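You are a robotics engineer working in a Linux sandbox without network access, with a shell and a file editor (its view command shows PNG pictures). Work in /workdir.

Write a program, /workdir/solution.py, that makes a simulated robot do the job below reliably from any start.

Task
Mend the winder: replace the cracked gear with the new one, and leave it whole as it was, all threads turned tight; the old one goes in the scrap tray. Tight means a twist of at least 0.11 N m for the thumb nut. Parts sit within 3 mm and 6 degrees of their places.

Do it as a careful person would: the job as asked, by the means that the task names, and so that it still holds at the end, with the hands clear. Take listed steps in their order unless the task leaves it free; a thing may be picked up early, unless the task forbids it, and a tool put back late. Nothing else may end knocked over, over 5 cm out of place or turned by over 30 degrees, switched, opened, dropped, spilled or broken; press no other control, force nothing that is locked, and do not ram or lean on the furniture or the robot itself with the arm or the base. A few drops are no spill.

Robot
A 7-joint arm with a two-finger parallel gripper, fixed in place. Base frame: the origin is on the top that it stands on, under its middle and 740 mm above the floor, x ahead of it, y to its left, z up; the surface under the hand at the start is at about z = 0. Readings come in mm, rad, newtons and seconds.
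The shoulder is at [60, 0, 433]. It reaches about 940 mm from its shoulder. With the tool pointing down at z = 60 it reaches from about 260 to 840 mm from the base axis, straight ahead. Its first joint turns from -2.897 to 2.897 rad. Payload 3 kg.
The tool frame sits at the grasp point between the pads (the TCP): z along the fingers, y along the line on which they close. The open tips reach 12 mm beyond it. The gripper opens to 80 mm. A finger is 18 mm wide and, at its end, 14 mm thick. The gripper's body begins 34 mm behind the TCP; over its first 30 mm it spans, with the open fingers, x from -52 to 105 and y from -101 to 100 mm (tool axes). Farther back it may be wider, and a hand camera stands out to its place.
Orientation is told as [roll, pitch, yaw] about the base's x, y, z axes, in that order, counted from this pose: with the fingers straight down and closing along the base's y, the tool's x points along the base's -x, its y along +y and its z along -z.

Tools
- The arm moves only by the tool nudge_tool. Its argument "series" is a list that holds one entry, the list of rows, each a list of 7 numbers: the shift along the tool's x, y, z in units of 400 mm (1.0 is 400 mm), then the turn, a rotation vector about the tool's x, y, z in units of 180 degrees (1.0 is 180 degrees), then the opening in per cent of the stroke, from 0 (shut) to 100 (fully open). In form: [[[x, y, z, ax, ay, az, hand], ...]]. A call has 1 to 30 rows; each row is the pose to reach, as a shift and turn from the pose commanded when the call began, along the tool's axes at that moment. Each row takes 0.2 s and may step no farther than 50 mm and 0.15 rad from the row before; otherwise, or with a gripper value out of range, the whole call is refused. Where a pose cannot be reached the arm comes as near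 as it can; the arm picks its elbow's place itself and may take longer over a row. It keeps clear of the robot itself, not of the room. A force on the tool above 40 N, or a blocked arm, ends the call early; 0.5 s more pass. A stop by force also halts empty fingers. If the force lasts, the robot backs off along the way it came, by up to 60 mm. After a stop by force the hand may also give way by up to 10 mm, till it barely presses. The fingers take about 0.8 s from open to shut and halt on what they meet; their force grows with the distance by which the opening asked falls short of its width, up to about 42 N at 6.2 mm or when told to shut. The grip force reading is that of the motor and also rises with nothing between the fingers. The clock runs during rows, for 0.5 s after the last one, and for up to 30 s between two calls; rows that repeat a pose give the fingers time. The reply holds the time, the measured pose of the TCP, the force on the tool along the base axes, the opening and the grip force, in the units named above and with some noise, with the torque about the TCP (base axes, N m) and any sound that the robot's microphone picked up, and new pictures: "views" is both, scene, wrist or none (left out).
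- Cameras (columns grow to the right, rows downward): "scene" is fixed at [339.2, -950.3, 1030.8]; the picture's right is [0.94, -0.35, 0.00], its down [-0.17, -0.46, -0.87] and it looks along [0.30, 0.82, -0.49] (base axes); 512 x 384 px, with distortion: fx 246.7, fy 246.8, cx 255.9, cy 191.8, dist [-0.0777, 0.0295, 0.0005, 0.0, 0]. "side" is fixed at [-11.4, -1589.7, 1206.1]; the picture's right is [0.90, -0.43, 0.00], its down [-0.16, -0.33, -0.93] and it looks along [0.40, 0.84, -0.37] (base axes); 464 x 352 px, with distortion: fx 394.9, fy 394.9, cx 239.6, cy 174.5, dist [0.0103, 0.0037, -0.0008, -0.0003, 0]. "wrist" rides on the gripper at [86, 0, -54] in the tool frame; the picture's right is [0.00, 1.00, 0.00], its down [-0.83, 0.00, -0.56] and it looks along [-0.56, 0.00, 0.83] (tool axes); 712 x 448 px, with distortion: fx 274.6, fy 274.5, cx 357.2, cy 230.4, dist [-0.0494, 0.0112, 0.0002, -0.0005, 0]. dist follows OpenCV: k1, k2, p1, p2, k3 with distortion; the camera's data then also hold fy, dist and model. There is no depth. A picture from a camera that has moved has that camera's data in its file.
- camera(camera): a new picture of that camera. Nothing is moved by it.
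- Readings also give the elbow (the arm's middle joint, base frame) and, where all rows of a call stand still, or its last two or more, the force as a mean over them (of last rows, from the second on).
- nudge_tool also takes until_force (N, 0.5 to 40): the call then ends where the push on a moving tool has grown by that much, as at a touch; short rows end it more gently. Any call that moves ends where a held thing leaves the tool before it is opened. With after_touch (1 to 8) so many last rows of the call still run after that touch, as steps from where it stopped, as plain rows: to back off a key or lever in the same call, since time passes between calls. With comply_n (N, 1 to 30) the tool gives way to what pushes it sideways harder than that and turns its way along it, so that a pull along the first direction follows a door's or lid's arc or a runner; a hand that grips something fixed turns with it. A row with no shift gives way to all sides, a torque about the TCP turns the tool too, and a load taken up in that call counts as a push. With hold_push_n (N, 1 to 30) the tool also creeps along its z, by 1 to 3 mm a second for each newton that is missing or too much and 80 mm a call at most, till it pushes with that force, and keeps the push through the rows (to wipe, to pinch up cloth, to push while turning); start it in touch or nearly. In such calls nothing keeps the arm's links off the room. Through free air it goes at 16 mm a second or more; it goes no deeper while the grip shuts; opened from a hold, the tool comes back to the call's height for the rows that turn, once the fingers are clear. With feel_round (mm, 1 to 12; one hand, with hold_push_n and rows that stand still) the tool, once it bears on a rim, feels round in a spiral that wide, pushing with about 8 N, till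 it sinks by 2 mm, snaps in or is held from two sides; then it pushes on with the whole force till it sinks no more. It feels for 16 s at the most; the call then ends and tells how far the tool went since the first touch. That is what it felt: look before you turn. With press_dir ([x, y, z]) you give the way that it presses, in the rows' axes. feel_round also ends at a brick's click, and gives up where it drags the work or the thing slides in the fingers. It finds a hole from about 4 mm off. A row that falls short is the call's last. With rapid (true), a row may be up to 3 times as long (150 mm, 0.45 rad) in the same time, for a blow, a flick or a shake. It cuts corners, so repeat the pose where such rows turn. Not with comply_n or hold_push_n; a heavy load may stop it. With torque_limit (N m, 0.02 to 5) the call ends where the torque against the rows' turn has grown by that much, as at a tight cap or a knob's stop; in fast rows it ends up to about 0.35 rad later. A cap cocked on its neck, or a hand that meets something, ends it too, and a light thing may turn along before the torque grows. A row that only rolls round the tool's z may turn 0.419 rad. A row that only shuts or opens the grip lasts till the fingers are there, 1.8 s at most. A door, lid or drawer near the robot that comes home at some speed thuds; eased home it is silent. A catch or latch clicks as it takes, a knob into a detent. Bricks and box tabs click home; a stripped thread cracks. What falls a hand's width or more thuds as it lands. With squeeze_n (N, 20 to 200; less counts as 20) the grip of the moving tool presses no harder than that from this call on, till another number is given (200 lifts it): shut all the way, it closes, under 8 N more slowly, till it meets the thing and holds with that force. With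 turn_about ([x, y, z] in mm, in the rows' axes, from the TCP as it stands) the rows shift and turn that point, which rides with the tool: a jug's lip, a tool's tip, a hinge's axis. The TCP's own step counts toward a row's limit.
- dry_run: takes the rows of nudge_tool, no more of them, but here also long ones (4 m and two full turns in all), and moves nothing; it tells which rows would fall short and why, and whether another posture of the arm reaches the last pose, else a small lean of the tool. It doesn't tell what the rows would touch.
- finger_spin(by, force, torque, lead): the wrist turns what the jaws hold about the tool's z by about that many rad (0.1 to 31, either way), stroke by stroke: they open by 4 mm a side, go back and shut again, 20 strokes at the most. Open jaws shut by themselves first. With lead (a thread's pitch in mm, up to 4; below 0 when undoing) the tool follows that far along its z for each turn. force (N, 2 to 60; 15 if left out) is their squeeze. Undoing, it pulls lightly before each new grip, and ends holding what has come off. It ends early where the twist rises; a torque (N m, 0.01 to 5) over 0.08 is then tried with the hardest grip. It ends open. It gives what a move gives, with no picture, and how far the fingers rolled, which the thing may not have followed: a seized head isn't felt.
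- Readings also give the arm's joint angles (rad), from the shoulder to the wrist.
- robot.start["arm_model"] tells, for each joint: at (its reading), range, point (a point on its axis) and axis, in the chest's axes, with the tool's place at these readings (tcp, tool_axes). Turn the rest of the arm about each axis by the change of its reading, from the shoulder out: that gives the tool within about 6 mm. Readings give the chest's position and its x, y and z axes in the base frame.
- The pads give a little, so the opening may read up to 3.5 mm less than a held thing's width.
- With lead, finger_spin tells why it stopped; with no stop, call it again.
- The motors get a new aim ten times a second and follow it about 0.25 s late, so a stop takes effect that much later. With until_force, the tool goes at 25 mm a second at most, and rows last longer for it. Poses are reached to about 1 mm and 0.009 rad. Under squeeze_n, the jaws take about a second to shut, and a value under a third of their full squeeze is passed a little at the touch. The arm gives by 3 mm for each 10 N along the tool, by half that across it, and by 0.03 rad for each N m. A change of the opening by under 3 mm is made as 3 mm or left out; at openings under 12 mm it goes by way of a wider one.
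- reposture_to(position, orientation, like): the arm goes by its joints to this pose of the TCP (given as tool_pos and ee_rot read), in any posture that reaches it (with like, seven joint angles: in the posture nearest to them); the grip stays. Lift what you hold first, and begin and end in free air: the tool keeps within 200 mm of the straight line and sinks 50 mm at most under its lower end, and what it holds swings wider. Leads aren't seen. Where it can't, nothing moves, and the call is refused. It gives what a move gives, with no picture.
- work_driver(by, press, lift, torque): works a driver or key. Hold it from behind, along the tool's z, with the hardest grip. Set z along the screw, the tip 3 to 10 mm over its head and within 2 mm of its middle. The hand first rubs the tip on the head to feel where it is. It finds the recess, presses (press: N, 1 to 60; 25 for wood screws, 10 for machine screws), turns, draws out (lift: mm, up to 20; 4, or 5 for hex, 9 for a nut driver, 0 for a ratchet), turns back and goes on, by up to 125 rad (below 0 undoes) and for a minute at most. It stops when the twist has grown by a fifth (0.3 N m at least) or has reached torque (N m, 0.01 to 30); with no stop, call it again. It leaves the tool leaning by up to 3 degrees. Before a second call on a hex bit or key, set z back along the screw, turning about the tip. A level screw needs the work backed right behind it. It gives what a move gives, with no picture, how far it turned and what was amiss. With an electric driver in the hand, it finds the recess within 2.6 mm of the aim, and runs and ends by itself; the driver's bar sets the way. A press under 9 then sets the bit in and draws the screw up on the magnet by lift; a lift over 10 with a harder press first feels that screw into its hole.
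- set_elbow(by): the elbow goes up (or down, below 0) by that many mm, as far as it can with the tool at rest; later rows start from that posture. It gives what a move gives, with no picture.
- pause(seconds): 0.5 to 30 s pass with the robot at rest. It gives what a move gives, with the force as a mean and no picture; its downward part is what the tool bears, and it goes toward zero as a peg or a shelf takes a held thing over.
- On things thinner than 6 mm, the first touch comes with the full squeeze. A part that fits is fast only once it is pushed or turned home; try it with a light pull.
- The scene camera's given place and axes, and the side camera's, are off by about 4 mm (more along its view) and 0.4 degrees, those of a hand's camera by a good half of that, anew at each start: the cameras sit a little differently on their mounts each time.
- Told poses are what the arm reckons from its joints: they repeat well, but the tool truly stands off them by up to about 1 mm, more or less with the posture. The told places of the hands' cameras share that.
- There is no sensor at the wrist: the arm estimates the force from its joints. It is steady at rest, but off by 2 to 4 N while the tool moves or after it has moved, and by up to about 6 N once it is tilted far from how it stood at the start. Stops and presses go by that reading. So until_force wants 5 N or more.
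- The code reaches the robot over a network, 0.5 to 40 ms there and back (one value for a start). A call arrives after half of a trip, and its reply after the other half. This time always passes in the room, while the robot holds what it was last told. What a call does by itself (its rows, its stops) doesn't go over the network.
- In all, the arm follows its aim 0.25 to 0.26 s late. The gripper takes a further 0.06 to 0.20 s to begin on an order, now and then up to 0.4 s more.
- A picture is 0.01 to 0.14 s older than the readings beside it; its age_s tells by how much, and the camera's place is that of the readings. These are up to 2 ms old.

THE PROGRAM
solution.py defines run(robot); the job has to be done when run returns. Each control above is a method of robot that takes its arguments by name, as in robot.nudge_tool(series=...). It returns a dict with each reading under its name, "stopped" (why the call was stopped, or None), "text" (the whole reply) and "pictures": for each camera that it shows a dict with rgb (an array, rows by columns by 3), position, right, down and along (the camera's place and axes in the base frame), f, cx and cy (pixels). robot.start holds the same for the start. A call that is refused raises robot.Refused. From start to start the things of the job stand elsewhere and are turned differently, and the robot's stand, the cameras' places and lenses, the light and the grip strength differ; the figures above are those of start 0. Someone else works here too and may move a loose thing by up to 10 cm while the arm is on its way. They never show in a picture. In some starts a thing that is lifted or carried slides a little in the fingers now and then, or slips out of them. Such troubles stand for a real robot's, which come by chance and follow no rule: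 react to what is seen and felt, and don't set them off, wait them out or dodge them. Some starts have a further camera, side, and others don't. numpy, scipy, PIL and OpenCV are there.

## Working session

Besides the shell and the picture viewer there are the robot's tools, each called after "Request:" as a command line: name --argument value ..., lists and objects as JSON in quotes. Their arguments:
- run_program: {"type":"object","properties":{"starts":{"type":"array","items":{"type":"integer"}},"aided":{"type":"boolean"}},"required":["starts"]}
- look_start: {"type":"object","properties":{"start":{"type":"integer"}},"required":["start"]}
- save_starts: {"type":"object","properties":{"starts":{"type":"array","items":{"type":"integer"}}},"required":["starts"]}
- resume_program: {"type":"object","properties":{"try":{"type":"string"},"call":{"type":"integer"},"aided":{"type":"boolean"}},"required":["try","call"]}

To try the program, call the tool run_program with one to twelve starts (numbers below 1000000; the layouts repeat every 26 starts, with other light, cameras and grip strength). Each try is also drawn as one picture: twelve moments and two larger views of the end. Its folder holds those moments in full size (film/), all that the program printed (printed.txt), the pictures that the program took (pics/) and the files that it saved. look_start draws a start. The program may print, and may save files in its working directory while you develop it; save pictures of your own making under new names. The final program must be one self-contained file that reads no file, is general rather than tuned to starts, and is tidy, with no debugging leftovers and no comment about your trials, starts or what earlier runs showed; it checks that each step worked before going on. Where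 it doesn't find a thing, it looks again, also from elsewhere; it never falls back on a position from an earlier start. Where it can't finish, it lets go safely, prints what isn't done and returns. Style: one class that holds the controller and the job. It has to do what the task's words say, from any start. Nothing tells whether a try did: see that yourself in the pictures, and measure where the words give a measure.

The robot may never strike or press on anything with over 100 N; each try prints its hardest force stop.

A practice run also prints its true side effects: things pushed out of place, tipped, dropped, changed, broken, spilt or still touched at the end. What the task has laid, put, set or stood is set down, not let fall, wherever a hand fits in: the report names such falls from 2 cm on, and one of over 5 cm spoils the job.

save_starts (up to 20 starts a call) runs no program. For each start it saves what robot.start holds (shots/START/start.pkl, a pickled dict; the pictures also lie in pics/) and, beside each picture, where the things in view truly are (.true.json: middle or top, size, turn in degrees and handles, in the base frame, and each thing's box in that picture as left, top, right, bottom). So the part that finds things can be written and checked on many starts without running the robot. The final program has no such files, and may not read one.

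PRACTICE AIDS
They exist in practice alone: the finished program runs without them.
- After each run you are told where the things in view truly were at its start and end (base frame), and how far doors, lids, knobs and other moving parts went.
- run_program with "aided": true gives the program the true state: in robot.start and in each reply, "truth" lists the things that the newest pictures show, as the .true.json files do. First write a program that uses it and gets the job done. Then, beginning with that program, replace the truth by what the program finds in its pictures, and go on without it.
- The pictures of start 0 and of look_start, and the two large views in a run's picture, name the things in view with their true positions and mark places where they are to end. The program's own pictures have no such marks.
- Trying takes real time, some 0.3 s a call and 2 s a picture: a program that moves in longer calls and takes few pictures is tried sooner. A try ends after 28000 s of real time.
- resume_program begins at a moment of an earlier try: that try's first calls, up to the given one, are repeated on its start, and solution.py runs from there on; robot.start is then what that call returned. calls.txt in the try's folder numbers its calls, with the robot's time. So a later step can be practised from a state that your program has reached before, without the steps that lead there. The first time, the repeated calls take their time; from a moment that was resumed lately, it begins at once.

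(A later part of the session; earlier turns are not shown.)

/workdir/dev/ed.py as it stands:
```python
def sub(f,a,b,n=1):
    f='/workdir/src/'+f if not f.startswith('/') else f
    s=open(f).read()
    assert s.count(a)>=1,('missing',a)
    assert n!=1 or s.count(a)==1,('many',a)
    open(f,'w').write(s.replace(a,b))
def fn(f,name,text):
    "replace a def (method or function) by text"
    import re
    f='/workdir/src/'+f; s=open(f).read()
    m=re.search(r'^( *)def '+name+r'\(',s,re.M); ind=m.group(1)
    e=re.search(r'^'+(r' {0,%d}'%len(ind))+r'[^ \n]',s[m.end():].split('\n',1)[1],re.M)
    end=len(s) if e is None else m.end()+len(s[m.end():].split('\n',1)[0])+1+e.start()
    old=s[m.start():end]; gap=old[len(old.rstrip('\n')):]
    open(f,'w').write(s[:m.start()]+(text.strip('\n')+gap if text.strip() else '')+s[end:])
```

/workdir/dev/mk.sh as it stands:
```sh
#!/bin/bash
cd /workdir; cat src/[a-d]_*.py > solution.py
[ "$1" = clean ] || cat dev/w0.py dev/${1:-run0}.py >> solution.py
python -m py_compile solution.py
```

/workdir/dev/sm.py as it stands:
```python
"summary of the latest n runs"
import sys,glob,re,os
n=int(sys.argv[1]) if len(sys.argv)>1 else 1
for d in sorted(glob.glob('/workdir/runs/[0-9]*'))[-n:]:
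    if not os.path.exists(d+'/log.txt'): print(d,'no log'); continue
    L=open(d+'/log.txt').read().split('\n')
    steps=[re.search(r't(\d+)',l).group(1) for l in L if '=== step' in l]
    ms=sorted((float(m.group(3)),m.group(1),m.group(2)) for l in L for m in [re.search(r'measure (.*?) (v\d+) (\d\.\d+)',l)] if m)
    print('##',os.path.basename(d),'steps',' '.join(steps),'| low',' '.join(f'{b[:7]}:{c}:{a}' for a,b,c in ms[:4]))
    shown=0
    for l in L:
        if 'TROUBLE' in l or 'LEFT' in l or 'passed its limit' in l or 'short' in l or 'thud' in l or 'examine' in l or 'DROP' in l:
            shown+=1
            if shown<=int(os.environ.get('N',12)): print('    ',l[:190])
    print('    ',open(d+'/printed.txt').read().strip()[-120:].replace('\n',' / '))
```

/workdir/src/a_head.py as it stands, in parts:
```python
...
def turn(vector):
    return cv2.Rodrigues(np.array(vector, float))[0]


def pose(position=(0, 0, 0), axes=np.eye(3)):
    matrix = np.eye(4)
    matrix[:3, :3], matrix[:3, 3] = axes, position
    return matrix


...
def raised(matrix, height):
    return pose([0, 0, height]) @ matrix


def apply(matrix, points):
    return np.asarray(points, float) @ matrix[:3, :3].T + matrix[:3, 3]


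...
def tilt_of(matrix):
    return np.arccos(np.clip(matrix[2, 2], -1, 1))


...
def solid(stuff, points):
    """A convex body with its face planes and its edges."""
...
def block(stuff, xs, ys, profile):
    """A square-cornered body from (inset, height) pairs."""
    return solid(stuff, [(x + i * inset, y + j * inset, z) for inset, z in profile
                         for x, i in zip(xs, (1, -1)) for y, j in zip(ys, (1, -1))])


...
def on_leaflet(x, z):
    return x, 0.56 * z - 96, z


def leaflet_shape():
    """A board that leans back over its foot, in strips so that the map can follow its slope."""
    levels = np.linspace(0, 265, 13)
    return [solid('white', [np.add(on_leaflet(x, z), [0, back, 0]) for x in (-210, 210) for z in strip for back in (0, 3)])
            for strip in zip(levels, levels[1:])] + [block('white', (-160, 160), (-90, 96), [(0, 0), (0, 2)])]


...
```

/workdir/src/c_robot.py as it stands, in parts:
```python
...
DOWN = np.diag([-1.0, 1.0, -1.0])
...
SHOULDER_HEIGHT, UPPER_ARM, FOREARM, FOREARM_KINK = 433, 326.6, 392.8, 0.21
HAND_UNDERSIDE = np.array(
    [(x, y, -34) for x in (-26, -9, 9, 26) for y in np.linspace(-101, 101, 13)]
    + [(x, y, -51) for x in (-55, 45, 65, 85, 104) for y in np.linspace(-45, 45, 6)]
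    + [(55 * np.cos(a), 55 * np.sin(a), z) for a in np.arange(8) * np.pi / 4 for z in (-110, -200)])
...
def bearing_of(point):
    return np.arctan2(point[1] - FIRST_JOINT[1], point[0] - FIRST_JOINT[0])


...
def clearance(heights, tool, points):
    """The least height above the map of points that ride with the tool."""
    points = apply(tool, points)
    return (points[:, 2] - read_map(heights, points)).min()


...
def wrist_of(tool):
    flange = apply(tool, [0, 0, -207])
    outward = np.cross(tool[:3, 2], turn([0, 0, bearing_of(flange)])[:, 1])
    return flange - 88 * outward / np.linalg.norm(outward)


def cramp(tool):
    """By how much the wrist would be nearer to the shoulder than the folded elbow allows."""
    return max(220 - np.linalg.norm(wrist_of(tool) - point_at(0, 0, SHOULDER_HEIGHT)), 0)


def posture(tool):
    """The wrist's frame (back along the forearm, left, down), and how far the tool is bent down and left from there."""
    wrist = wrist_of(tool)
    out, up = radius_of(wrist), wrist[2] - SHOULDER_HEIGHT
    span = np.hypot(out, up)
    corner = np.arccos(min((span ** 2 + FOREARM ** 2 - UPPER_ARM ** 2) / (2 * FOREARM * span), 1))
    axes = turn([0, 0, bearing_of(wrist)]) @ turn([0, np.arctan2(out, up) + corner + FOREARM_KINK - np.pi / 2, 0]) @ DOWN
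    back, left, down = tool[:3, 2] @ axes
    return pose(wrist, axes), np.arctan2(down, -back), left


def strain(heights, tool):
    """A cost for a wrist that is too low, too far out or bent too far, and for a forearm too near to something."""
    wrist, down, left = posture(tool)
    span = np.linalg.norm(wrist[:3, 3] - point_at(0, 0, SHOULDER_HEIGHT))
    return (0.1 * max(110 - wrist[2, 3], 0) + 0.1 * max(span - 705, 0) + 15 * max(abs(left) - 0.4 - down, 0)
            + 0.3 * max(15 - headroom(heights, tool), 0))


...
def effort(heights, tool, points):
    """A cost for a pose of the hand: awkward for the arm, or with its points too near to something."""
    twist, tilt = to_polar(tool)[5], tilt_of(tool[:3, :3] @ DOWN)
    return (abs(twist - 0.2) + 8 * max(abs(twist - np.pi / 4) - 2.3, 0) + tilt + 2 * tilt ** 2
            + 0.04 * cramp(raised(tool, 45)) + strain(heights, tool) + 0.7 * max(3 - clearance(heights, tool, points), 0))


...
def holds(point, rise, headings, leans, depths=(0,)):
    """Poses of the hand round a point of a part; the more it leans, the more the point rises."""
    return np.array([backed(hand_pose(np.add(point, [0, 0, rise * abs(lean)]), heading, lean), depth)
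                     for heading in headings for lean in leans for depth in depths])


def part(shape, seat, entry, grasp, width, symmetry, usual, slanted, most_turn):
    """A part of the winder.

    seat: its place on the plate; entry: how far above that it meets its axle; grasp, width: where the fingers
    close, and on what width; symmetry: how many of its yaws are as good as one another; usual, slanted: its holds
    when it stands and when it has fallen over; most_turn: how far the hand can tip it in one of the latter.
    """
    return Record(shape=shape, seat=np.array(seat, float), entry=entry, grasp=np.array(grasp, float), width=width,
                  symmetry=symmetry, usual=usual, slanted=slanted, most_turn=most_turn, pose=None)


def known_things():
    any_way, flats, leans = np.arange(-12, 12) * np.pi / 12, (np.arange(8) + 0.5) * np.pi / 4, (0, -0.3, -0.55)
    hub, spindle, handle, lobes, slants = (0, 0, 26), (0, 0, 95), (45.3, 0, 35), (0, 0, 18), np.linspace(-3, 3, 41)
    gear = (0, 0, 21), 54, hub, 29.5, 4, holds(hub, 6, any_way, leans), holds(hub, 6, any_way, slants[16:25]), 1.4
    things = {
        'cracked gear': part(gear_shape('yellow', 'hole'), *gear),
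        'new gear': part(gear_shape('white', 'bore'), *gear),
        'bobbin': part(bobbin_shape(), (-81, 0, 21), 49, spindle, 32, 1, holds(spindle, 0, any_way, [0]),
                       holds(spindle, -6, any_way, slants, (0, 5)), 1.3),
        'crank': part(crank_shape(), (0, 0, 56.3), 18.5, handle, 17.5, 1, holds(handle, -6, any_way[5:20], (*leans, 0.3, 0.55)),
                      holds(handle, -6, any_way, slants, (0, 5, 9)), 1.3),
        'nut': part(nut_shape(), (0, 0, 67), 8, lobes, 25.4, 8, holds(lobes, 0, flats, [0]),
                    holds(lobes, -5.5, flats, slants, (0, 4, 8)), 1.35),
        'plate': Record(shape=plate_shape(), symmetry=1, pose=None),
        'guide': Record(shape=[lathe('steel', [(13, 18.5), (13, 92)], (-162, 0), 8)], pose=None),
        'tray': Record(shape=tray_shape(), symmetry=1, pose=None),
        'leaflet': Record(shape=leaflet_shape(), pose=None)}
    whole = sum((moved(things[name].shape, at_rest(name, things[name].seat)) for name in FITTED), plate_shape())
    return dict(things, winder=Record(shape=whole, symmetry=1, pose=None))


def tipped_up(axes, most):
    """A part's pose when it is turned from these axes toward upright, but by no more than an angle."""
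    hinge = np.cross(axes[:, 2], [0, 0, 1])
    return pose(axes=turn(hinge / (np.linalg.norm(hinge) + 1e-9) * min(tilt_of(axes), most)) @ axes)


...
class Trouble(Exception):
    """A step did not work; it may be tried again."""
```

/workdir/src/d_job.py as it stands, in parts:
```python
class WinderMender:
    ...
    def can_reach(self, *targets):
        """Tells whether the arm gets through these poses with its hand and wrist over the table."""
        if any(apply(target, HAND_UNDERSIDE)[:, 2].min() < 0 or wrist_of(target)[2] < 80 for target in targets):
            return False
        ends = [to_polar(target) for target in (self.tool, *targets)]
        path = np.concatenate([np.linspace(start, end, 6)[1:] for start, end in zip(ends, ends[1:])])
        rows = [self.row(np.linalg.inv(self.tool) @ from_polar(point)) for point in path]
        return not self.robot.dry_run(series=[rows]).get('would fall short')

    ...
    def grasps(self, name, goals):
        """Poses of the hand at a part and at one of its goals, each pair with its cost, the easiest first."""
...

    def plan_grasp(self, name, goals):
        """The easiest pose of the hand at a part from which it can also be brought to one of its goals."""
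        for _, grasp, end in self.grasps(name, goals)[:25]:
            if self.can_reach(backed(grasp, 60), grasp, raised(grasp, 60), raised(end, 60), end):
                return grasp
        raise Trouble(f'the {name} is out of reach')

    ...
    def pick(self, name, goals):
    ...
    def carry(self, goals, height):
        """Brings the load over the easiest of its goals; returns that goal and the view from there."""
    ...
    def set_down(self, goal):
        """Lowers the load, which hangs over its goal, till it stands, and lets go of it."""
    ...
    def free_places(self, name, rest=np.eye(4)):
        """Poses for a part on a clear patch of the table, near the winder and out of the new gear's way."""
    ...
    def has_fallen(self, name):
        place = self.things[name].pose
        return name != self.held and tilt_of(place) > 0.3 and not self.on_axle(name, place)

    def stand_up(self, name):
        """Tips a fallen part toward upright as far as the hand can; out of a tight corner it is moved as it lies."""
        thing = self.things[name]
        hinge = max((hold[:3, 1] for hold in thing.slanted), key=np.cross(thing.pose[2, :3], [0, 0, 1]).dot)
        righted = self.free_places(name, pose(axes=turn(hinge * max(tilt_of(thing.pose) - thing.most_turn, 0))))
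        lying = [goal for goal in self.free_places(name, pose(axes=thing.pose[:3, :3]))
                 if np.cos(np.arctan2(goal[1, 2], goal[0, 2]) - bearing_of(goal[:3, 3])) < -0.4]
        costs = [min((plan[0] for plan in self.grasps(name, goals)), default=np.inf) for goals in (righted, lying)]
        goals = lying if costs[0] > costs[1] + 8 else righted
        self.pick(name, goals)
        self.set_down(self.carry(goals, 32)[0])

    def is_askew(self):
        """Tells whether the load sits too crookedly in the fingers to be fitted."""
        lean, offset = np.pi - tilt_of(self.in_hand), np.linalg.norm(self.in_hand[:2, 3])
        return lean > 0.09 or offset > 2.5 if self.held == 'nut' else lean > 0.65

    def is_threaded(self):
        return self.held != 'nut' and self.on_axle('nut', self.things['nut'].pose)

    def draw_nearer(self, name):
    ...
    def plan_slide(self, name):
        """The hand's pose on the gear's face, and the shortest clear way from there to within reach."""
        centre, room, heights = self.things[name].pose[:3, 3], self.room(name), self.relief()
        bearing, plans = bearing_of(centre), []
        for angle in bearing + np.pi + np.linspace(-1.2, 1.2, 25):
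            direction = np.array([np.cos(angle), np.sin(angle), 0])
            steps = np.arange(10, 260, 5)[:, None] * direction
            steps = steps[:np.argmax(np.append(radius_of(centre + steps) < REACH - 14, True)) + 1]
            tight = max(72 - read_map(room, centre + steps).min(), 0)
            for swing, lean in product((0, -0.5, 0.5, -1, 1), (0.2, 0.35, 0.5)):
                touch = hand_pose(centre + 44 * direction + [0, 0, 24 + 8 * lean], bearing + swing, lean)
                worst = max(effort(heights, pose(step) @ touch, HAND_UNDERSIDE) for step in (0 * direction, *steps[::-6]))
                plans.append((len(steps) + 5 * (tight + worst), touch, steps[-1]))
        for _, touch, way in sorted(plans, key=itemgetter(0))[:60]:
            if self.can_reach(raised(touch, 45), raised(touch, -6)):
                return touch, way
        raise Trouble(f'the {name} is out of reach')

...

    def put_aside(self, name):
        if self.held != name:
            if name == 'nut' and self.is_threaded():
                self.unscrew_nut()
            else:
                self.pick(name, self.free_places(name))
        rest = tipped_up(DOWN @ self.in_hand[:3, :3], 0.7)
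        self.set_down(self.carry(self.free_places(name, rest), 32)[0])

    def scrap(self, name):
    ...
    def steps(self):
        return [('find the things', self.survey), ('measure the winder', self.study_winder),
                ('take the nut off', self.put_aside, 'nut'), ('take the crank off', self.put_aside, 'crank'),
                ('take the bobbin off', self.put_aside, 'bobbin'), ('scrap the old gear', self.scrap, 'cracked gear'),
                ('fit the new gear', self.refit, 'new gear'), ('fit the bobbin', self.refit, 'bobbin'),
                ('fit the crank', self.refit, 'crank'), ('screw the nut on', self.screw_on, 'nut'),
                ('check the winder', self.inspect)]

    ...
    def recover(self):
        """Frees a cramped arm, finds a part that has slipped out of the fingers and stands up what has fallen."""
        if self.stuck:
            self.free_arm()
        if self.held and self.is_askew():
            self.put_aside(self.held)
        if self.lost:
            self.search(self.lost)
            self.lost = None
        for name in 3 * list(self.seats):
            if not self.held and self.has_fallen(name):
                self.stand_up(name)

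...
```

```bash
cd /workdir; cat runs/041_start59/log.txt | cut -c1-220 | head -90
```

```text
[286 t438]   travel [653.77  -0.68 224.    -0.     0.18   0.  ] q [-0.74  0.66  0.08  1.62 -0.06  1.04  0.03]
[289 t441]   travel [653.77  -0.36 224.     0.     0.18   0.  ] q [-0.5   0.67  0.17  1.62 -0.12  1.04  0.07]
[292 t444]   travel [645.83  -0.52 224.     0.     0.19   0.  ] q [-0.64  0.65  0.14  1.66 -0.1   1.03  0.06]
[295 t453]   travel [666.55  -0.74  81.89  -0.     0.16   0.  ] q [-0.77  0.96  0.04  1.49 -0.05  0.85  0.03]
[298 t457]   travel [666.55  -0.52  81.89   0.     0.16   0.  ] q [-0.59  0.96  0.09  1.5  -0.1   0.85  0.06]
[301 t461]   travel [662.75  -0.63  81.89   0.     0.17   0.  ] q [-0.7   0.96  0.08  1.51 -0.09  0.85  0.05]
[302 t461]   examine nut v302 True best 0.89 [ 603.2 -310.8  102.8] 130 (579.9,-378.7,18.0 y-27.7 t179.7) true [580.0, -378.0, 9.0] y-28.0 t180 cpu 9.9
[303 t461]   grasp nut [645.48  -0.63  23.3    0.07   0.29  -0.25] hold (2.1,0.9,-5.3 y22.5 t163.3)
[306 t472]   travel [663.35  -0.64  83.62   0.07   0.29  -0.24] q [-0.7   1.02  0.07  1.36  0.01  1.05  0.21]
[307 t473]   measure nut v307 0.78 (580.2,-379.0,17.7 y-28.4 t179.8) moved [ 0.26 -0.26 -0.23] true [580.0, -378.0, 9.0] y-28.0 t180
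[309 t478]   measure nut v309 0.77 (579.8,-378.5,18.3 y-27.6 t179.8) moved [-0.41  0.51  0.51] true [580.0, -378.0, 9.0] y-28.0 t180
[312 t480]   measure nut v312 0.80 (579.9,-378.5,18.0 y-28.2 t179.4) moved [ 0.08 -0.02 -0.29] true [580.0, -378.0, 9.0] y-28.0 t180
[316 t486]   travel [515.28  -0.86  55.47  -0.11   0.29   0.37] q [-0.85  0.75  0.01  2.03 -0.19  0.66 -0.19]
[317 t486]   measure nut v317 0.87 (395.8,-388.1,48.9 y-4.3 t179.1) moved [ 0.7  -0.21 -1.  ] true [395.0, -388.0, 41.0] y-5.0 t179
   [319] nudge_tool {'until_force': 6} STOP tool_pos: [397.6, -389.9, 23.7] | force: [0.1, -0.1, -0.5] | stopped in row 10: the force on the tool changed by as much as was asked; the commanded pose now lies on the row's 
[319 t491]   let go nut (396.3,-389.3,17.3 y-5.3 t179.5) [0.1, -0.1, -0.5] [0.07, 0.07, 0.17] [-0.853, 0.833, 0.01, 1.988, -0.182, 0.609, -0.182]
[324 t498]   travel [542.96  -1.05 224.     0.     0.29   0.  ] q [-0.96  0.43 -0.09  2.01  0.04  0.99 -0.02]
[327 t501]   travel [542.96  -0.66 224.     0.     0.29   0.  ] q [-0.75  0.43  0.09  2.01 -0.05  1.    0.03]
[330 t504]   travel [533.31  -0.86 224.     0.     0.3    0.  ] q [-0.86  0.41  0.    2.03  0.    1.    0.  ]
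[333 t515]   travel [538.34  -0.99  79.17  -0.     0.3    0.  ] q [-0.96  0.74 -0.04  1.95  0.04  0.75 -0.02]
[336 t518]   travel [538.34  -0.72 119.56  -0.     0.3    0.  ] q [-0.76  0.64  0.04  1.98 -0.03  0.82  0.02]
[339 t521]   travel [533.6   -0.86  79.17   0.     0.3    0.  ] q [-0.85  0.73 -0.01  1.97  0.01  0.75 -0.01]
[340 t522]   examine nut v340 True best 0.84 [ 396.04 -388.03   18.06] 130 (395.4,-388.8,17.8 y-6.9 t176.5)  cpu 9.3
[341 t522]   grasp nut [516.35  -0.86  22.05   0.18   0.34   2.71] hold (1.3,3.2,-4.1 y-112.5 t154.7)
[346 t539]   travel [537.56  -0.88  80.91   0.17   0.34   2.73] q [-1.16  0.77  0.24  1.91 -0.02  0.83 -2.79]
[347 t539]   measure nut v347 0.84 (395.7,-387.6,17.7 y-6.0 t176.6) moved [ 0.26  1.29 -0.12] 
[349 t544]   measure nut v349 0.83 (396.0,-389.2,18.5 y-6.1 t176.7) moved [ 0.33 -1.62  0.88] 
[352 t547]   measure nut v352 0.70 (395.4,-386.3,17.3 y-6.9 t176.0) moved [-0.55  2.92 -1.25] true [396.0, -389.0, 9.0] y-6.0 t180
[357 t555]   travel [526.33  -0.87  54.89   0.29   0.91  -0.29] q [-0.74  1.2  -0.28  1.25  0.42  1.7   0.01]
[358 t556]   measure nut v358 0.76 (399.5,-397.1,49.4 y-161.2 t99.3) moved [0.16 0.15 1.77] true [396.0, -389.0, 48.0] y-163.0 t103
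   [360] nudge_tool {'until_force': 6} STOP tool_pos: [401.0, -400.5, 20.4] | force: [1.5, -0.4, -0.7] | stopped in row 10: the force on the tool changed by as much as was asked; the commanded pose now lies on the row's 
[360 t561]   let go nut (399.1,-396.5,15.3 y-161.0 t98.8) [1.5, -0.4, -0.7] [0.14, 0.22, 0.21] [-0.763, 1.295, -0.264, 1.15, 0.421, 1.703, 0.016]
[366 t569]   travel [551.64  -1.05 224.    -0.     0.29   0.  ] q [-0.82  0.46 -0.25  1.98  0.13  1.   -0.09]
[369 t572]   travel [551.64  -0.67 224.    -0.     0.29   0.  ] q [-0.58  0.45 -0.1   1.98  0.05  1.01 -0.04]
[372 t575]   travel [542.15  -0.86 224.     0.     0.3    0.  ] q [-0.68  0.44 -0.19  2.    0.09  1.   -0.06]
[375 t586]   travel [541.63  -1.    81.97  -0.     0.3    0.  ] q [-0.82  0.74 -0.17  1.95  0.18  0.76 -0.12]
[378 t589]   travel [541.63  -0.73 119.56   0.     0.3    0.  ] q [-0.62  0.65 -0.11  1.98  0.1   0.82 -0.07]
[381 t592]   travel [536.91  -0.86  81.97  -0.     0.3    0.  ] q [-0.72  0.73 -0.14  1.95  0.14  0.77 -0.1 ]
[382 t593]   examine nut v382 True best 0.85 [ 399.37 -396.82   16.01] 130 (400.4,-400.4,13.6 y-163.3 t95.7) true [397.0, -391.0, 13.0] y-157.0 t90 cpu 9.5
[383 t593]   grasp nut [517.22  -0.86  16.68  -0.03  -0.01  -0.38] hold (1.5,3.7,8.6 y-112.5 t94.5)
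[386 t601]   travel [516.63  -0.86  76.59  -0.03  -0.01  -0.38] q [-0.64  0.66 -0.17  2.25  0.3   0.25  0.17]
[387 t602]   measure nut v387 0.82 (400.3,-399.8,14.0 y-160.7 t95.6) moved [-0.11  0.62  0.38] true [397.0, -391.0, 13.0] y-157.0 t90
[389 t606]   measure nut v389 0.85 (400.4,-399.7,14.3 y-161.0 t95.6) moved [0.18 0.12 0.32] true [397.0, -391.0, 13.0] y-157.0 t90
[391 t608]   measure nut v391 0.85 (400.6,-399.5,14.0 y-161.0 t93.8) moved [ 0.2   0.2  -0.24] true [397.0, -391.0, 13.0] y-159.0 t90
[395 t612]   travel [514.32  -0.86  50.07  -0.02  -0.05   0.02] q [-0.76  0.72 -0.06  2.25  0.16  0.12 -0.14]
[396 t612]   measure nut v396 0.88 (403.1,-394.3,46.8 y-139.4 t95.0) moved [ 0.16 -0.03 -0.1 ] true [397.0, -387.0, 46.0] y-138.0 t92
   [398] nudge_tool {'until_force': 6} STOP tool_pos: [396.7, -388.3, 17.6] | force: [-1.1, 1.0, -0.7] | stopped in row 11: the force on the tool changed by as much as was asked; the commanded pose now lies on the row's 
[398 t617]   let go nut (402.1,-394.9,14.7 y-141.0 t95.7) [-1.1, 1.0, -0.7] [-0.07, -0.05, -0.08] [-0.766, 0.815, -0.051, 2.208, 0.175, 0.059, -0.126]
[403 t624]   travel [552.19  -1.05 224.    -0.     0.28   0.  ] q [-0.79  0.46 -0.26  1.98  0.13  1.   -0.09]
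[406 t627]   travel [552.19  -0.67 224.    -0.     0.28   0.  ] q [-0.56  0.45 -0.11  1.97  0.06  1.01 -0.04]
[409 t630]   travel [542.71  -0.86 224.     0.     0.29   0.  ] q [-0.67  0.43 -0.2   2.01  0.1   1.   -0.06]
[412 t641]   travel [539.29  -0.99  81.2    0.     0.3    0.  ] q [-0.79  0.75 -0.2   1.95  0.21  0.77 -0.14]
[415 t644]   travel [539.29  -0.72 119.56   0.     0.3    0.  ] q [-0.61  0.65 -0.11  1.98  0.1   0.81 -0.08]
[418 t646]   travel [534.55  -0.86  81.2   -0.     0.3    0.  ] q [-0.7   0.73 -0.15  1.97  0.15  0.76 -0.1 ]
[419 t647]   examine nut v419 True best 0.93 [ 402.46 -394.89   15.18] 130 (402.0,-395.4,12.8 y-140.5 t90.9) true [396.0, -388.0, 13.0] y-139.0 t90 cpu 9.6
[433 t647]   grasp nut [507.19  -0.86  15.69  -0.04  -0.69   3.13] hold (1.2,2.9,15.5 y-112.5 t51.6)
[438 t662]   travel [469.9   -0.85  61.21  -0.04  -0.69   3.13] q [-1.61  0.78  0.59  2.35 -2.86  0.59 -0.73]
[439 t662]   measure nut v439 0.87 (402.9,-395.1,12.8 y-138.1 t90.9) moved [0.89 0.28 0.02] true [396.0, -388.0, 13.0] y-139.0 t90
[441 t667]   measure nut v441 0.68 (402.7,-394.7,12.8 y-137.9 t90.8) moved [-0.14  0.37 -0.07] true [396.0, -388.0, 13.0] y-139.0 t90
[443 t669]   measure nut v443 0.72 (400.7,-393.4,7.6 y-131.2 t82.8) moved [-2.17  1.21 -5.18] true [396.0, -388.0, 13.0] y-138.0 t90
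[449 t681]   travel [609.4   -0.45  97.     0.6   -0.47   0.83] q [-1.46  1.16  0.85  2.11 -0.2  -0.02 -1.24]
[450 t682]   measure nut v450 0.74 (619.8,-259.4,84.0 y129.0 t5.7) moved [4.25 1.26 0.17] true [613.0, -262.0, 91.0] y135.0 t8
   [454] nudge_tool {'until_force': 12} STOP tool_pos: [605.5, -265.4, 116.0] | force: [0.1, 2.6, 0.2] | stopped in row 5: the force on the tool changed by as much as was asked; the commanded pose now lies on the row's l
[454 t689]   travel [606.54  -0.45  96.47   0.66  -0.43   1.06] q [-1.08  0.81  0.57  2.    1.18  0.37 -2.44]
[454 t689] TROUBLE the arm did not get there
[456 t693]   travel [450.    -0.45 150.    -0.     0.     0.  ] q [-0.01  0.36 -0.36  2.52  0.44  0.3  -0.32]
[456 t693] LEFT
```

```bash
cd /workdir; python - <<'E'
import sys; sys.path.insert(0,'dev')
from ed import *
D,C='d_job.py','c_robot.py'
fn(C,'tipped_up','')
sub(C,"""def posture(tool):""",'''def is_over_table(tool):
    """Tells whether the hand's body and the wrist stay above the table."""
    return apply(tool, HAND_UNDERSIDE)[:, 2].min() > 0 and wrist_of(tool)[2] > 80 and tilt_of(tool[:3, :3] @ DOWN) < 1.1


def posture(tool):''')
sub(D,"""        \"\"\"Tells whether the arm gets through these poses with its hand and wrist over the table.\"\"\"
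        if any(apply(target, HAND_UNDERSIDE)[:, 2].min() < 0 or wrist_of(target)[2] < 80 for target in targets):
""","""        if not all(map(is_over_table, targets)):
""")
sub(D,"""        rest = tipped_up(DOWN @ self.in_hand[:3, :3], 0.7)
        self.set_down(self.carry(self.free_places(name, rest), 32)[0])
""","""        goals = self.free_places(name)
        if tilt_of(DOWN @ self.in_hand[:3, :3]) > 0.7 or not is_over_table(goals[0] @ np.linalg.inv(self.in_hand)):
            goals = self.free_places(name, pose(axes=DOWN @ self.in_hand[:3, :3]))
        self.set_down(self.carry(goals, 32)[0])
""")
sub(D,"""    def put_aside(self, name):
""","""    def put_aside(self, name):
        \"\"\"Sets a part down on a clear patch: upright if the hand can lean that far, or else as it hangs.\"\"\"
""")
fn(D,'stand_up','''
    def stand_up(self, name):
        """Tips a fallen part upright in stages; out of a tight corner it is first moved as it lies."""
        thing = self.things[name]
        for stage in range(4):
            tilt, up = tilt_of(thing.pose), np.cross(thing.pose[2, :3], [0, 0, 1])
            hinge = max((hold[:3, 1] for hold in thing.slanted), key=up.dot)
            left = max(tilt - np.clip(tilt - thing.steady, 0.9, 1.35), 0)
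            goals = self.free_places(name, pose(axes=turn(hinge * left)))
            if stage == 0:
                lying = [goal for goal in self.free_places(name, pose(axes=thing.pose[:3, :3]))
                         if np.cos(np.arctan2(goal[1, 2], goal[0, 2]) - bearing_of(goal[:3, 3])) < -0.4]
                if self.least_effort(name, goals) > self.least_effort(name, lying) + 8:
                    goals = lying
            self.pick(name, goals)
            self.set_down(self.carry(goals, 32)[0])
            if not self.has_fallen(name):
                return
        raise Trouble(f'the {name} does not stand up')
''')
sub(D,"""    def plan_grasp(self, name, goals):""","""    def least_effort(self, name, goals):
        return min((plan[0] for plan in self.grasps(name, goals)), default=np.inf)

    def plan_grasp(self, name, goals):""")
sub(D,"for name in 3 * list(self.seats):","for name in self.seats:")
sub(C,"usual, slanted, most_turn):","usual, slanted, steady):")
sub(C,"most_turn: how far the hand can tip it in one of the latter.","steady: the tilt from which it falls back upright by itself.")
sub(C,"most_turn=most_turn","steady=steady")
sub(C,"slants[16:25]), 1.4","slants[16:25]), 0.5")
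sub(C,"slants, (0, 5)), 1.3)","slants, (0, 5)), 0.25)")
sub(C,"slants, (0, 5, 9)), 1.3)","slants, (0, 5, 9)), 0.27)")
sub(C,"slants, (0, 4, 8)), 1.35)","slants, (0, 4, 8)), 0.5)")
E
grep -n "^def tipped" -B4 src/c_robot.py; bash dev/mk.sh x1
```

```text
177-    whole = sum((moved(things[name].shape, at_rest(name, things[name].seat)) for name in FITTED), plate_shape())
178-    return dict(things, winder=Record(shape=whole, symmetry=1, pose=None))
179-
180-
181:def tipped(angle):
```

Request:
resume_program --try "038_start59" --call 283 --aided true

```text
start 59: the program ran to its end; ended at 674 s after 154 calls; force stops 0; side effects: yw nut is still touched; picture: runs/042_start59/film.png
truly, at the start (base frame, mm): new gear middle [828.0, -373.0, 22.0], turned 154.0 degrees; bobbin middle [534.0, -260.0, 77.0], turned 0.0 degrees; crank middle [637.0, -260.0, 78.0], turned 0.0 degrees; thumb nut middle [615.0, -260.0, 76.0], turned 0.0 degrees; cracked gear middle [615.0, -260.0, 43.0], turned 0.0 degrees; scrap tray top [140.0, -340.0, 4.0], turned 0.0 degrees; scrap tray middle [140.0, -340.0, 11.0], turned 0.0 degrees
truly, at the end (base frame, mm): new gear middle [615.0, -259.0, 43.0], turned -180.0 degrees; bobbin middle [534.0, -260.0, 77.0], turned -3.0 degrees; crank middle [639.0, -259.0, 77.0], turned 0.0 degrees; thumb nut middle [615.0, -260.0, 81.0], turned 157.0 degrees; cracked gear middle [137.0, -339.0, 26.0], turned -45.0 degrees; scrap tray top [140.0, -340.0, 4.0], turned 0.0 degrees; leaflet middle [424.0, -38.0, 133.0], turned -5.0 degrees
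```

```bash
cd /workdir; grep -v "travel" runs/042_start59/log.txt | grep "DROP\|examine\|TROUBLE\|let go\|grasp\|STOP" | cut -c1-170 | head -50; awk 'length>120{print FILENAME": "FNR": "length}' src/*.py
```

```text
[302 t459]   examine nut v302 True best 0.90 [ 603.2 -310.8  102.8] 130 (579.7,-378.5,18.0 y-27.7 t179.5) true [580.0, -378.0, 9.0] y-28.0 t180 cpu 9.5
[303 t459]   grasp nut [645.23  -0.63  23.33   0.07   0.29  -0.25] hold (2.1,0.9,-5.3 y22.5 t163.3)
   [319] nudge_tool {'until_force': 6} STOP tool_pos: [398.1, -388.9, 24.3] | force: [0.7, -1.1, -1.0] | stopped in row 10: the force on the tool changed by as much as wa
[319 t489]   let go nut (395.8,-388.2,17.3 y-5.4 t179.5) [0.7, -1.1, -1.0] [0.2, 0.14, -0.03] [-0.827, 0.836, -0.007, 1.97, -0.195, 0.646, -0.159]
[340 t519]   examine nut v340 True best 0.84 [ 396.08 -387.98   18.1 ] 130 (395.0,-387.6,18.0 y-6.8 t176.4)  cpu 9.3
[341 t519]   grasp nut [517.93  -0.86  17.74   0.36   0.75  -0.43] hold (2.4,5.8,0.6 y67.5 t128.9)
   [357] nudge_tool {'until_force': 6} STOP tool_pos: [387.8, -390.8, 19.6] | force: [0.2, 1.2, -0.4] | stopped in row 10: the force on the tool changed by as much as was
[357 t549]   let go nut (387.1,-391.5,15.0 y108.6 t99.3) [0.2, 1.2, -0.4] [0.01, 0.05, -0.17] [-1.321, 0.871, 0.332, 2.084, 1.089, 0.449, -2.625]
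[378 t582]   examine nut v378 True best 0.90 [ 387.18 -391.37   15.99] 130 (387.1,-391.9,12.4 y118.3 t87.4) true [394.0, -387.0, 13.0] y117.0 t90 cpu 9.4
[379 t582]   grasp nut [514.75  -0.84  19.5   -0.6    0.18   1.33] hold (2.4,5.8,18.0 y-112.5 t51.6)
   [396] nudge_tool {'until_force': 6} STOP tool_pos: [388.2, -393.6, 23.1] | force: [-0.8, 1.7, -1.3] | stopped in row 10: the force on the tool changed by as much as wa
[396 t612]   let go nut (395.5,-393.3,4.6 y-160.1 t28.6) [-0.8, 1.7, -1.3] [-0.05, -0.11, -0.1] [-1.318, 0.853, 0.391, 2.154, 0.752, 0.195, -3.026]
[417 t645]   examine nut v417 True best 0.85 [ 396.   -392.89    4.46] 130 (392.7,-402.4,0.0 y35.3 t0.0) true [392.0, -402.0, 9.0] y171.0 t0 cpu 9.4
[418 t645]   grasp nut [522.08  -0.88  18.    -0.     0.     0.32] hold (-0.0,-0.0,18.0 y-67.5 t0.0)
   [434] nudge_tool {'until_force': 6} STOP tool_pos: [616.1, -259.0, 90.4] | force: [0.8, 0.4, -2.1] | stopped in row 7: the force on the tool changed by as much as was 
src/a_head.py: 158: 123
src/c_robot.py: 104: 121
src/c_robot.py: 138: 122
src/c_robot.py: 169: 128
src/d_job.py: 595: 122
```

```bash
cd /workdir; python - <<'E'
import sys; sys.path.insert(0,'dev')
from ed import *
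A,D,C='a_head.py','d_job.py','c_robot.py'
sub(A,"""    return [solid('white', [np.add(on_leaflet(x, z), [0, back, 0]) for x in (-210, 210) for z in strip for back in (0, 3)])
            for strip in zip(levels, levels[1:])] + [block('white', (-160, 160), (-90, 96), [(0, 0), (0, 2)])]
""","""    strips = [[np.add(on_leaflet(x, z), [0, back, 0]) for x in (-210, 210) for z in strip for back in (0, 3)]
              for strip in zip(levels, levels[1:])]
    return [solid('white', strip) for strip in strips] + [block('white', (-160, 160), (-90, 96), [(0, 0), (0, 2)])]
""")
sub(C,"""    axes = turn([0, 0, bearing_of(wrist)]) @ turn([0, np.arctan2(out, up) + corner + FOREARM_KINK - np.pi / 2, 0]) @ DOWN
""","""    slope = np.arctan2(out, up) + corner + FOREARM_KINK - np.pi / 2
    axes = turn([0, 0, bearing_of(wrist)]) @ turn([0, slope, 0]) @ DOWN
""")
sub(C,"""    return (abs(twist - 0.2) + 8 * max(abs(twist - np.pi / 4) - 2.3, 0) + tilt + 2 * tilt ** 2
            + 0.04 * cramp(raised(tool, 45)) + strain(heights, tool) + 0.7 * max(3 - clearance(heights, tool, points), 0))
""","""    return (abs(twist - 0.2) + 8 * max(abs(twist - np.pi / 4) - 2.3, 0) + tilt + 2 * tilt ** 2 + strain(heights, tool)
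            + 0.04 * cramp(raised(tool, 45)) + 0.7 * max(3 - clearance(heights, tool, points), 0))
""")
sub(C,"""handle, 17.5, 1, holds(handle, -6, any_way[5:20], (*leans, 0.3, 0.55)),
""","""handle, 17.5, 1,
                      holds(handle, -6, any_way[5:20], (*leans, 0.3, 0.55)),
""")
sub(D,"""                worst = max(effort(heights, pose(step) @ touch, HAND_UNDERSIDE) for step in (0 * direction, *steps[::-6]))
""","""                worst = max(effort(heights, pose(step) @ touch, HAND_UNDERSIDE) for step in (np.zeros(3), *steps[::-6]))
""")
E
awk 'length>120{print FILENAME": "FNR": "length}' src/*.py; bash dev/mk.sh
```

```text
(no output)
```

Request:
run_program --starts '[130,131,132,133,135,136,140,142]'

```text
start 130: the program ran to its end; ended at 683 s after 395 calls; force stops 0; side effects: none; picture: runs/043_start130/film.png
truly, at the start (base frame, mm): new gear middle [681.0, 446.0, 22.0], turned -62.0 degrees; bobbin middle [491.0, 194.0, 77.0], turned 45.0 degrees; crank middle [563.0, 266.0, 78.0], turned 45.0 degrees; thumb nut middle [548.0, 251.0, 76.0], turned 45.0 degrees; cracked gear middle [548.0, 251.0, 43.0], turned 45.0 degrees; scrap tray top [269.0, -141.0, 4.0], turned 45.0 degrees; scrap tray middle [269.0, -141.0, 11.0], turned 45.0 degrees; leaflet middle [312.0, 340.0, 133.0], turned 34.0 degrees
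truly, at the end (base frame, mm): new gear middle [548.0, 251.0, 43.0], turned -135.0 degrees; bobbin middle [491.0, 194.0, 77.0], turned 94.0 degrees; crank middle [563.0, 267.0, 78.0], turned 45.0 degrees; thumb nut middle [548.0, 251.0, 76.0], turned 66.0 degrees; cracked gear middle [268.0, -141.0, 26.0], turned -23.0 degrees; scrap tray top [269.0, -141.0, 4.0], turned 45.0 degrees; leaflet middle [312.0, 340.0, 133.0], turned 34.0 degrees
The nut holds a twist of 0.38 N m.
LEFT []

start 131: the program ran to its end; ended at 732 s after 475 calls; force stops 0; side effects: none; picture: runs/043_start131/film.png
truly, at the start (base frame, mm): new gear middle [828.0, -272.0, 22.0], turned 103.0 degrees; bobbin middle [534.0, -160.0, 77.0], turned 0.0 degrees; crank middle [637.0, -160.0, 78.0], turned 0.0 degrees; thumb nut middle [615.0, -160.0, 76.0], turned 0.0 degrees; cracked gear middle [615.0, -160.0, 43.0], turned 0.0 degrees; scrap tray top [140.0, -240.0, 4.0], turned 0.0 degrees; leaflet middle [409.0, 79.0, 133.0], turned -1.0 degrees
truly, at the end (base frame, mm): new gear middle [615.0, -160.0, 43.0], turned 91.0 degrees; bobbin middle [534.0, -160.0, 77.0], turned -2.0 degrees; crank middle [636.0, -159.0, 78.0], turned 1.0 degrees; thumb nut middle [615.0, -160.0, 76.0], turned 67.0 degrees; cracked gear middle [138.0, -239.0, 26.0], turned -45.0 degrees; scrap tray top [140.0, -240.0, 4.0], turned 0.0 degrees; leaflet middle [409.0, 79.0, 133.0], turned -1.0 degrees
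The nut holds a twist of 0.50 N m.
LEFT []

start 132: the program ran to its end; ended at 654 s after 392 calls; force stops 0; side effects: none; picture: runs/043_start132/film.png
truly, at the start (base frame, mm): new gear middle [865.0, -208.0, 22.0], turned -8.0 degrees; bobbin middle [534.0, -260.0, 77.0], turned 0.0 degrees; crank middle [637.0, -260.0, 78.0], turned 0.0 degrees; thumb nut middle [615.0, -260.0, 76.0], turned 0.0 degrees; cracked gear middle [615.0, -260.0, 43.0], turned 0.0 degrees; scrap tray top [140.0, -340.0, 4.0], turned 0.0 degrees; leaflet middle [396.0, 43.0, 133.0], turned -1.0 degrees
truly, at the end (base frame, mm): new gear middle [615.0, -260.0, 43.0], turned 90.0 degrees; bobbin middle [534.0, -260.0, 77.0], turned 0.0 degrees; crank middle [636.0, -259.0, 78.0], turned 0.0 degrees; thumb nut middle [615.0, -260.0, 76.0], turned 66.0 degrees; cracked gear middle [135.0, -343.0, 26.0], turned -45.0 degrees; scrap tray top [140.0, -340.0, 4.0], turned 0.0 degrees; leaflet middle [396.0, 43.0, 133.0], turned -1.0 degrees
The nut holds a twist of 0.39 N m.
LEFT []

start 133: the program ran to its end; ended at 632 s after 369 calls; force stops 0; side effects: none; picture: runs/043_start133/film.png
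truly, at the start (base frame, mm): new gear middle [686.0, 351.0, 22.0], turned -174.0 degrees; bobbin middle [420.0, 194.0, 77.0], turned 45.0 degrees; crank middle [493.0, 266.0, 78.0], turned 45.0 degrees; thumb nut middle [477.0, 251.0, 76.0], turned 45.0 degrees; cracked gear middle [477.0, 251.0, 43.0], turned 45.0 degrees; scrap tray top [198.0, -141.0, 4.0], turned 45.0 degrees; leaflet middle [291.0, 399.0, 133.0], turned 41.0 degrees
truly, at the end (base frame, mm): new gear middle [477.0, 251.0, 43.0], turned -135.0 degrees; bobbin middle [420.0, 194.0, 77.0], turned 68.0 degrees; crank middle [492.0, 266.0, 78.0], turned 45.0 degrees; thumb nut middle [477.0, 251.0, 76.0], turned 111.0 degrees; cracked gear middle [213.0, -143.0, 26.0], turned -23.0 degrees; scrap tray top [198.0, -141.0, 4.0], turned 45.0 degrees; leaflet middle [291.0, 399.0, 133.0], turned 41.0 degrees
The nut holds a twist of 0.45 N m.
LEFT []

start 135: the program ran to its end; ended at 775 s after 456 calls; force stops 0; side effects: none; picture: runs/043_start135/film.png
truly, at the start (base frame, mm): new gear middle [856.0, -275.0, 22.0], turned 139.0 degrees; bobbin middle [534.0, -160.0, 77.0], turned 0.0 degrees; crank middle [637.0, -160.0, 78.0], turned 0.0 degrees; cracked gear middle [615.0, -160.0, 43.0], turned 0.0 degrees; scrap tray top [140.0, -240.0, 4.0], turned 0.0 degrees; scrap tray middle [140.0, -240.0, 11.0], turned 0.0 degrees
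truly, at the end (base frame, mm): new gear middle [615.0, -159.0, 43.0], turned 90.0 degrees; bobbin middle [534.0, -160.0, 77.0], turned -2.0 degrees; crank middle [636.0, -159.0, 78.0], turned 0.0 degrees; thumb nut middle [615.0, -160.0, 76.0], turned 68.0 degrees; cracked gear middle [140.0, -238.0, 26.0], turned -44.0 degrees; scrap tray top [140.0, -240.0, 4.0], turned 0.0 degrees; leaflet middle [420.0, 44.0, 133.0], turned 0.0 degrees
Trouble: the new gear slipped out of the fingers.
Trouble: the nut slipped out of the fingers.
The nut holds a twist of 0.49 N m.
LEFT []

start 136: the program ran to its end; ended at 732 s after 424 calls; force stops 0; side effects: none; picture: runs/043_start136/film.png
truly, at the start (base frame, mm): new gear middle [809.0, -286.0, 22.0], turned -114.0 degrees; bobbin middle [484.0, -210.0, 77.0], turned 0.0 degrees; crank middle [587.0, -210.0, 78.0], turned 0.0 degrees; thumb nut middle [565.0, -210.0, 76.0], turned 0.0 degrees; cracked gear middle [565.0, -210.0, 43.0], turned 0.0 degrees; scrap tray top [90.0, -290.0, 4.0], turned 0.0 degrees; scrap tray middle [90.0, -290.0, 11.0], turned 0.0 degrees
truly, at the end (base frame, mm): new gear middle [565.0, -210.0, 43.0], turned -89.0 degrees; bobbin middle [484.0, -210.0, 77.0], turned -3.0 degrees; crank middle [587.0, -209.0, 78.0], turned 1.0 degrees; thumb nut middle [565.0, -210.0, 76.0], turned 66.0 degrees; cracked gear middle [86.0, -286.0, 26.0], turned -67.0 degrees; scrap tray top [90.0, -290.0, 4.0], turned 0.0 degrees; leaflet middle [423.0, 42.0, 133.0], turned -2.0 degrees
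Trouble: the crank slipped out of the fingers.
Trouble: the nut slipped out of the fingers.
The nut holds a twist of 0.31 N m.
LEFT []

start 140: the program ran to its end; ended at 279 s after 187 calls; force stops 0; side effects: none; picture: runs/043_start140/film.png
truly, at the start (base frame, mm): new gear middle [776.0, -344.0, 22.0], turned -44.0 degrees; bobbin middle [434.0, -260.0, 77.0], turned 0.0 degrees; crank middle [537.0, -260.0, 78.0], turned 0.0 degrees; thumb nut middle [515.0, -260.0, 76.0], turned 0.0 degrees; cracked gear middle [515.0, -260.0, 43.0], turned 0.0 degrees; scrap tray top [40.0, -340.0, 4.0], turned 0.0 degrees; leaflet middle [501.0, -9.0, 133.0], turned 1.0 degrees; weaving cone middle [810.0, 90.0, 75.0], turned 0.0 degrees
truly, at the end (base frame, mm): new gear middle [776.0, -344.0, 22.0], turned -44.0 degrees; bobbin middle [434.0, -260.0, 77.0], turned 0.0 degrees; crank middle [537.0, -260.0, 78.0], turned 0.0 degrees; thumb nut middle [515.0, -260.0, 76.0], turned 0.0 degrees; cracked gear middle [515.0, -260.0, 43.0], turned 0.0 degrees; scrap tray top [40.0, -340.0, 4.0], turned 0.0 degrees
Trouble: the new gear was not found.
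Trouble: the new gear was not found.
Trouble: the new gear was not found.
Trouble: the new gear was not found.
Trouble: the new gear was not found.
LEFT ['find the things', 'measure the winder', 'take the nut off', 'take the crank off', 'take the bobbin off', 'scrap the old gear', 'fit the new gear', 'fit the bobbin', 'fit the crank', 'screw the nut on', 'check the winder']

start 142: the program ran to its end; ended at 670 s after 399 calls; force stops 0; side effects: none; picture: runs/043_start142/film.png
truly, at the start (base frame, mm): new gear middle [836.0, -276.0, 22.0], turned -80.0 degrees; bobbin middle [534.0, -160.0, 77.0], turned 0.0 degrees; crank middle [637.0, -160.0, 78.0], turned 0.0 degrees; thumb nut middle [615.0, -160.0, 76.0], turned 0.0 degrees; cracked gear middle [615.0, -160.0, 43.0], turned 0.0 degrees; scrap tray top [140.0, -240.0, 4.0], turned 0.0 degrees; scrap tray middle [140.0, -240.0, 11.0], turned 0.0 degrees
truly, at the end (base frame, mm): new gear middle [615.0, -160.0, 43.0], turned -89.0 degrees; bobbin middle [534.0, -160.0, 77.0], turned -79.0 degrees; crank middle [636.0, -159.0, 78.0], turned 1.0 degrees; thumb nut middle [615.0, -160.0, 76.0], turned 66.0 degrees; cracked gear middle [137.0, -239.0, 26.0], turned -45.0 degrees; scrap tray top [140.0, -240.0, 4.0], turned 0.0 degrees; leaflet middle [368.0, 86.0, 133.0], turned 2.0 degrees
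The nut holds a twist of 0.56 N m.
LEFT []
```

```bash
cd /workdir; N=6 python dev/sm.py 8; grep "seek" runs/043_start140/log.txt | head -30 | cut -c1-140; ls runs/043_start140/pics | head -20
```

```text
## 043_start130 steps 30 51 205 234 265 301 377 435 461 660 680 | low bobbin:v229:0.05 cracked:v149:0.51 crank:v273:0.76 crank:v126:0.78
     [239 t393]   examine bobbin v239 True best 0.98 [515.43  35.94  -0.29] 130 (537.0,-24.0,0.0 y-21.3 t0.0)  cpu 6.0
     [395 t683] LEFT []
     The nut holds a twist of 0.38 N m. / LEFT []
## 043_start131 steps 35 55 210 241 272 308 371 403 430 710 729 | low cracked:v155:0.67 crank:v145:0.75 crank:v253:0.78 crank:v257:0.78
     [475 t732] LEFT []
     The nut holds a twist of 0.50 N m. / LEFT []
## 043_start132 steps 31 50 197 228 258 293 361 393 422 632 651 | low cracked:v149:0.51 crank:v140:0.66 crank:v248:0.66 tray:v176:0.68
     [392 t654] LEFT []
     The nut holds a twist of 0.39 N m. / LEFT []
## 043_start133 steps 32 51 205 237 267 308 349 393 422 609 629 | low cracked:v151:0.64 crank:v142:0.72 crank:v248:0.75 crank:v125:0.76
     [369 t632] LEFT []
     The nut holds a twist of 0.45 N m. / LEFT []
## 043_start135 steps 33 53 206 237 268 305 442 475 504 752 772 | low new gea:v204:0.06 cracked:v154:0.5 nut:v365:0.68 nut:v363:0.7
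     [214 t344]   examine new gear v214 True best 0.89 [ 780.77 -281.36    0.53] 130 (791.7,-216.3,0.0 y51.8 t0.0)  cpu 7.7
     [240 t386] TROUBLE the new gear slipped out of the fingers
     [252 t400]   examine new gear v252 True best 0.94 [ 716.84 -170.6    76.11] 130 (749.0,-171.6,14.3 y127.4 t12.6)  cpu 6.7
     [328 t521] TROUBLE the nut slipped out of the fingers
     [349 t551]   examine nut v349 True best 0.85 [ 611.2  -179.71  103.92] 130 (604.1,-207.9,33.3 y4.2 t2.1)  cpu 11.2
     [456 t775] LEFT []
     gear slipped out of the fingers. / Trouble: the nut slipped out of the fingers. / The nut holds a twist of 0.49 N m. / LEFT []
## 043_start136 steps 32 53 201 264 296 331 395 427 453 707 728 | low cracked:v173:0.47 tray:v200:0.63 crank:v163:0.75 crank:v270:0.77
     [133 t217] TROUBLE the crank slipped out of the fingers
     [143 t228]   examine crank v143 True best 0.91 [ 564.68 -210.34   79.14] 130 (564.5,-209.7,58.9 y-0.3 t11.6)  cpu 5.8
     [297 t468] TROUBLE the nut slipped out of the fingers
     [318 t500]   examine nut v318 True best 0.89 [ 511.25 -320.09   46.31] 130 (493.8,-331.3,0.0 y28.6 t0.0)  cpu 10.9
     [424 t732] LEFT []
     rank slipped out of the fingers. / Trouble: the nut slipped out of the fingers. / The nut holds a twist of 0.31 N m. / LEFT []
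## 043_start140 steps  | low 
     [36 t59] TROUBLE the new gear was not found
     [71 t113] TROUBLE the new gear was not found
     [109 t166] TROUBLE the new gear was not found
     [147 t223] TROUBLE the new gear was not found
     [185 t277] TROUBLE the new gear was not found
     [187 t279] LEFT ['find the things', 'measure the winder', 'take the nut off', 'take the crank off', 'take the bobbin off', 'scrap the old gear', 'fit the new gear', 'fit the bobbin', 'fit th
     f', 'scrap the old gear', 'fit the new gear', 'fit the bobbin', 'fit the crank', 'screw the nut on', 'check the winder']
## 043_start142 steps 40 59 208 238 270 308 373 427 456 648 667 | low bobbin:v232:0.08 cracked:v155:0.71 crank:v268:0.71 crank:v272:0.76
     [242 t389]   examine bobbin v242 True best 0.98 [ 339.01 -244.25   -0.17] 130 (310.1,-180.8,0.0 y54.1 t0.0)  cpu 5.8
     [399 t670] LEFT []
     The nut holds a twist of 0.56 N m. / LEFT []
[5 t6]   seek winder v5 0.90 (511.0,-259.9,-1.8 y-0.0 t0.3) 
[9 t13]   seek winder v9 0.91 (513.0,-258.2,-0.2 y-0.1 t0.2) 
[9 t13]   seek new gear v5 0.00 None 
[9 t13]   seek tray v5 0.16 (810.0,-283.5,-0.1 y157.1 t0.0) 
[9 t13]   seek new gear v9 0.00 None 
[9 t13]   seek tray v9 0.08 (857.1,-64.9,0.1 y-162.8 t0.0) 
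[12 t18]   seek new gear v12 0.00 None 
[12 t18]   seek tray v12 0.10 (914.0,-314.2,0.1 y-156.8 t0.0) 
[15 t22]   seek new gear v15 0.00 None 
[15 t22]   seek tray v15 0.07 (576.3,-142.4,-0.1 y-117.8 t0.0) 
[19 t28]   seek new gear v19 0.00 None 
[19 t28]   seek tray v19 0.10 (567.9,-417.9,0.0 y129.9 t0.0) 
[22 t32]   seek new gear v22 0.00 None 
[22 t32]   seek tray v22 0.28 (675.3,-425.2,-0.1 y179.9 t0.0) 
[26 t41]   seek new gear v26 0.00 None 
[26 t41]   seek tray v26 0.08 (766.7,-361.8,-0.2 y-84.3 t0.0) 
[29 t47]   seek new gear v29 0.00 None 
[29 t47]   seek tray v29 0.00 None 
[33 t55]   seek new gear v33 0.00 None 
[33 t55]   seek tray v33 0.00 None 
[36 t59]   seek new gear v36 0.00 None 
[36 t59]   seek tray v36 0.00 None 
[41 t63]   seek winder v41 0.00 None 
[41 t63]   seek new gear v41 0.00 None 
[41 t63]   seek tray v41 0.00 None 
[44 t68]   seek winder v44 0.00 None 
[44 t68]   seek new gear v44 0.00 None 
[44 t68]   seek tray v44 0.00 None 
[47 t73]   seek winder v47 0.00 None 
[47 t73]   seek new gear v47 0.00 None 
000_scene.json
000_scene.png
000_side.json
000_side.png
000_wrist.json
000_wrist.png
006_wrist.json
006_wrist.png
011_wrist.json
011_wrist.png
015_wrist.json
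015_wrist.png
019_wrist.json
019_wrist.png
024_wrist.json
024_wrist.png
028_wrist.json
028_wrist.png
033_wrist.json
033_wrist.png
```

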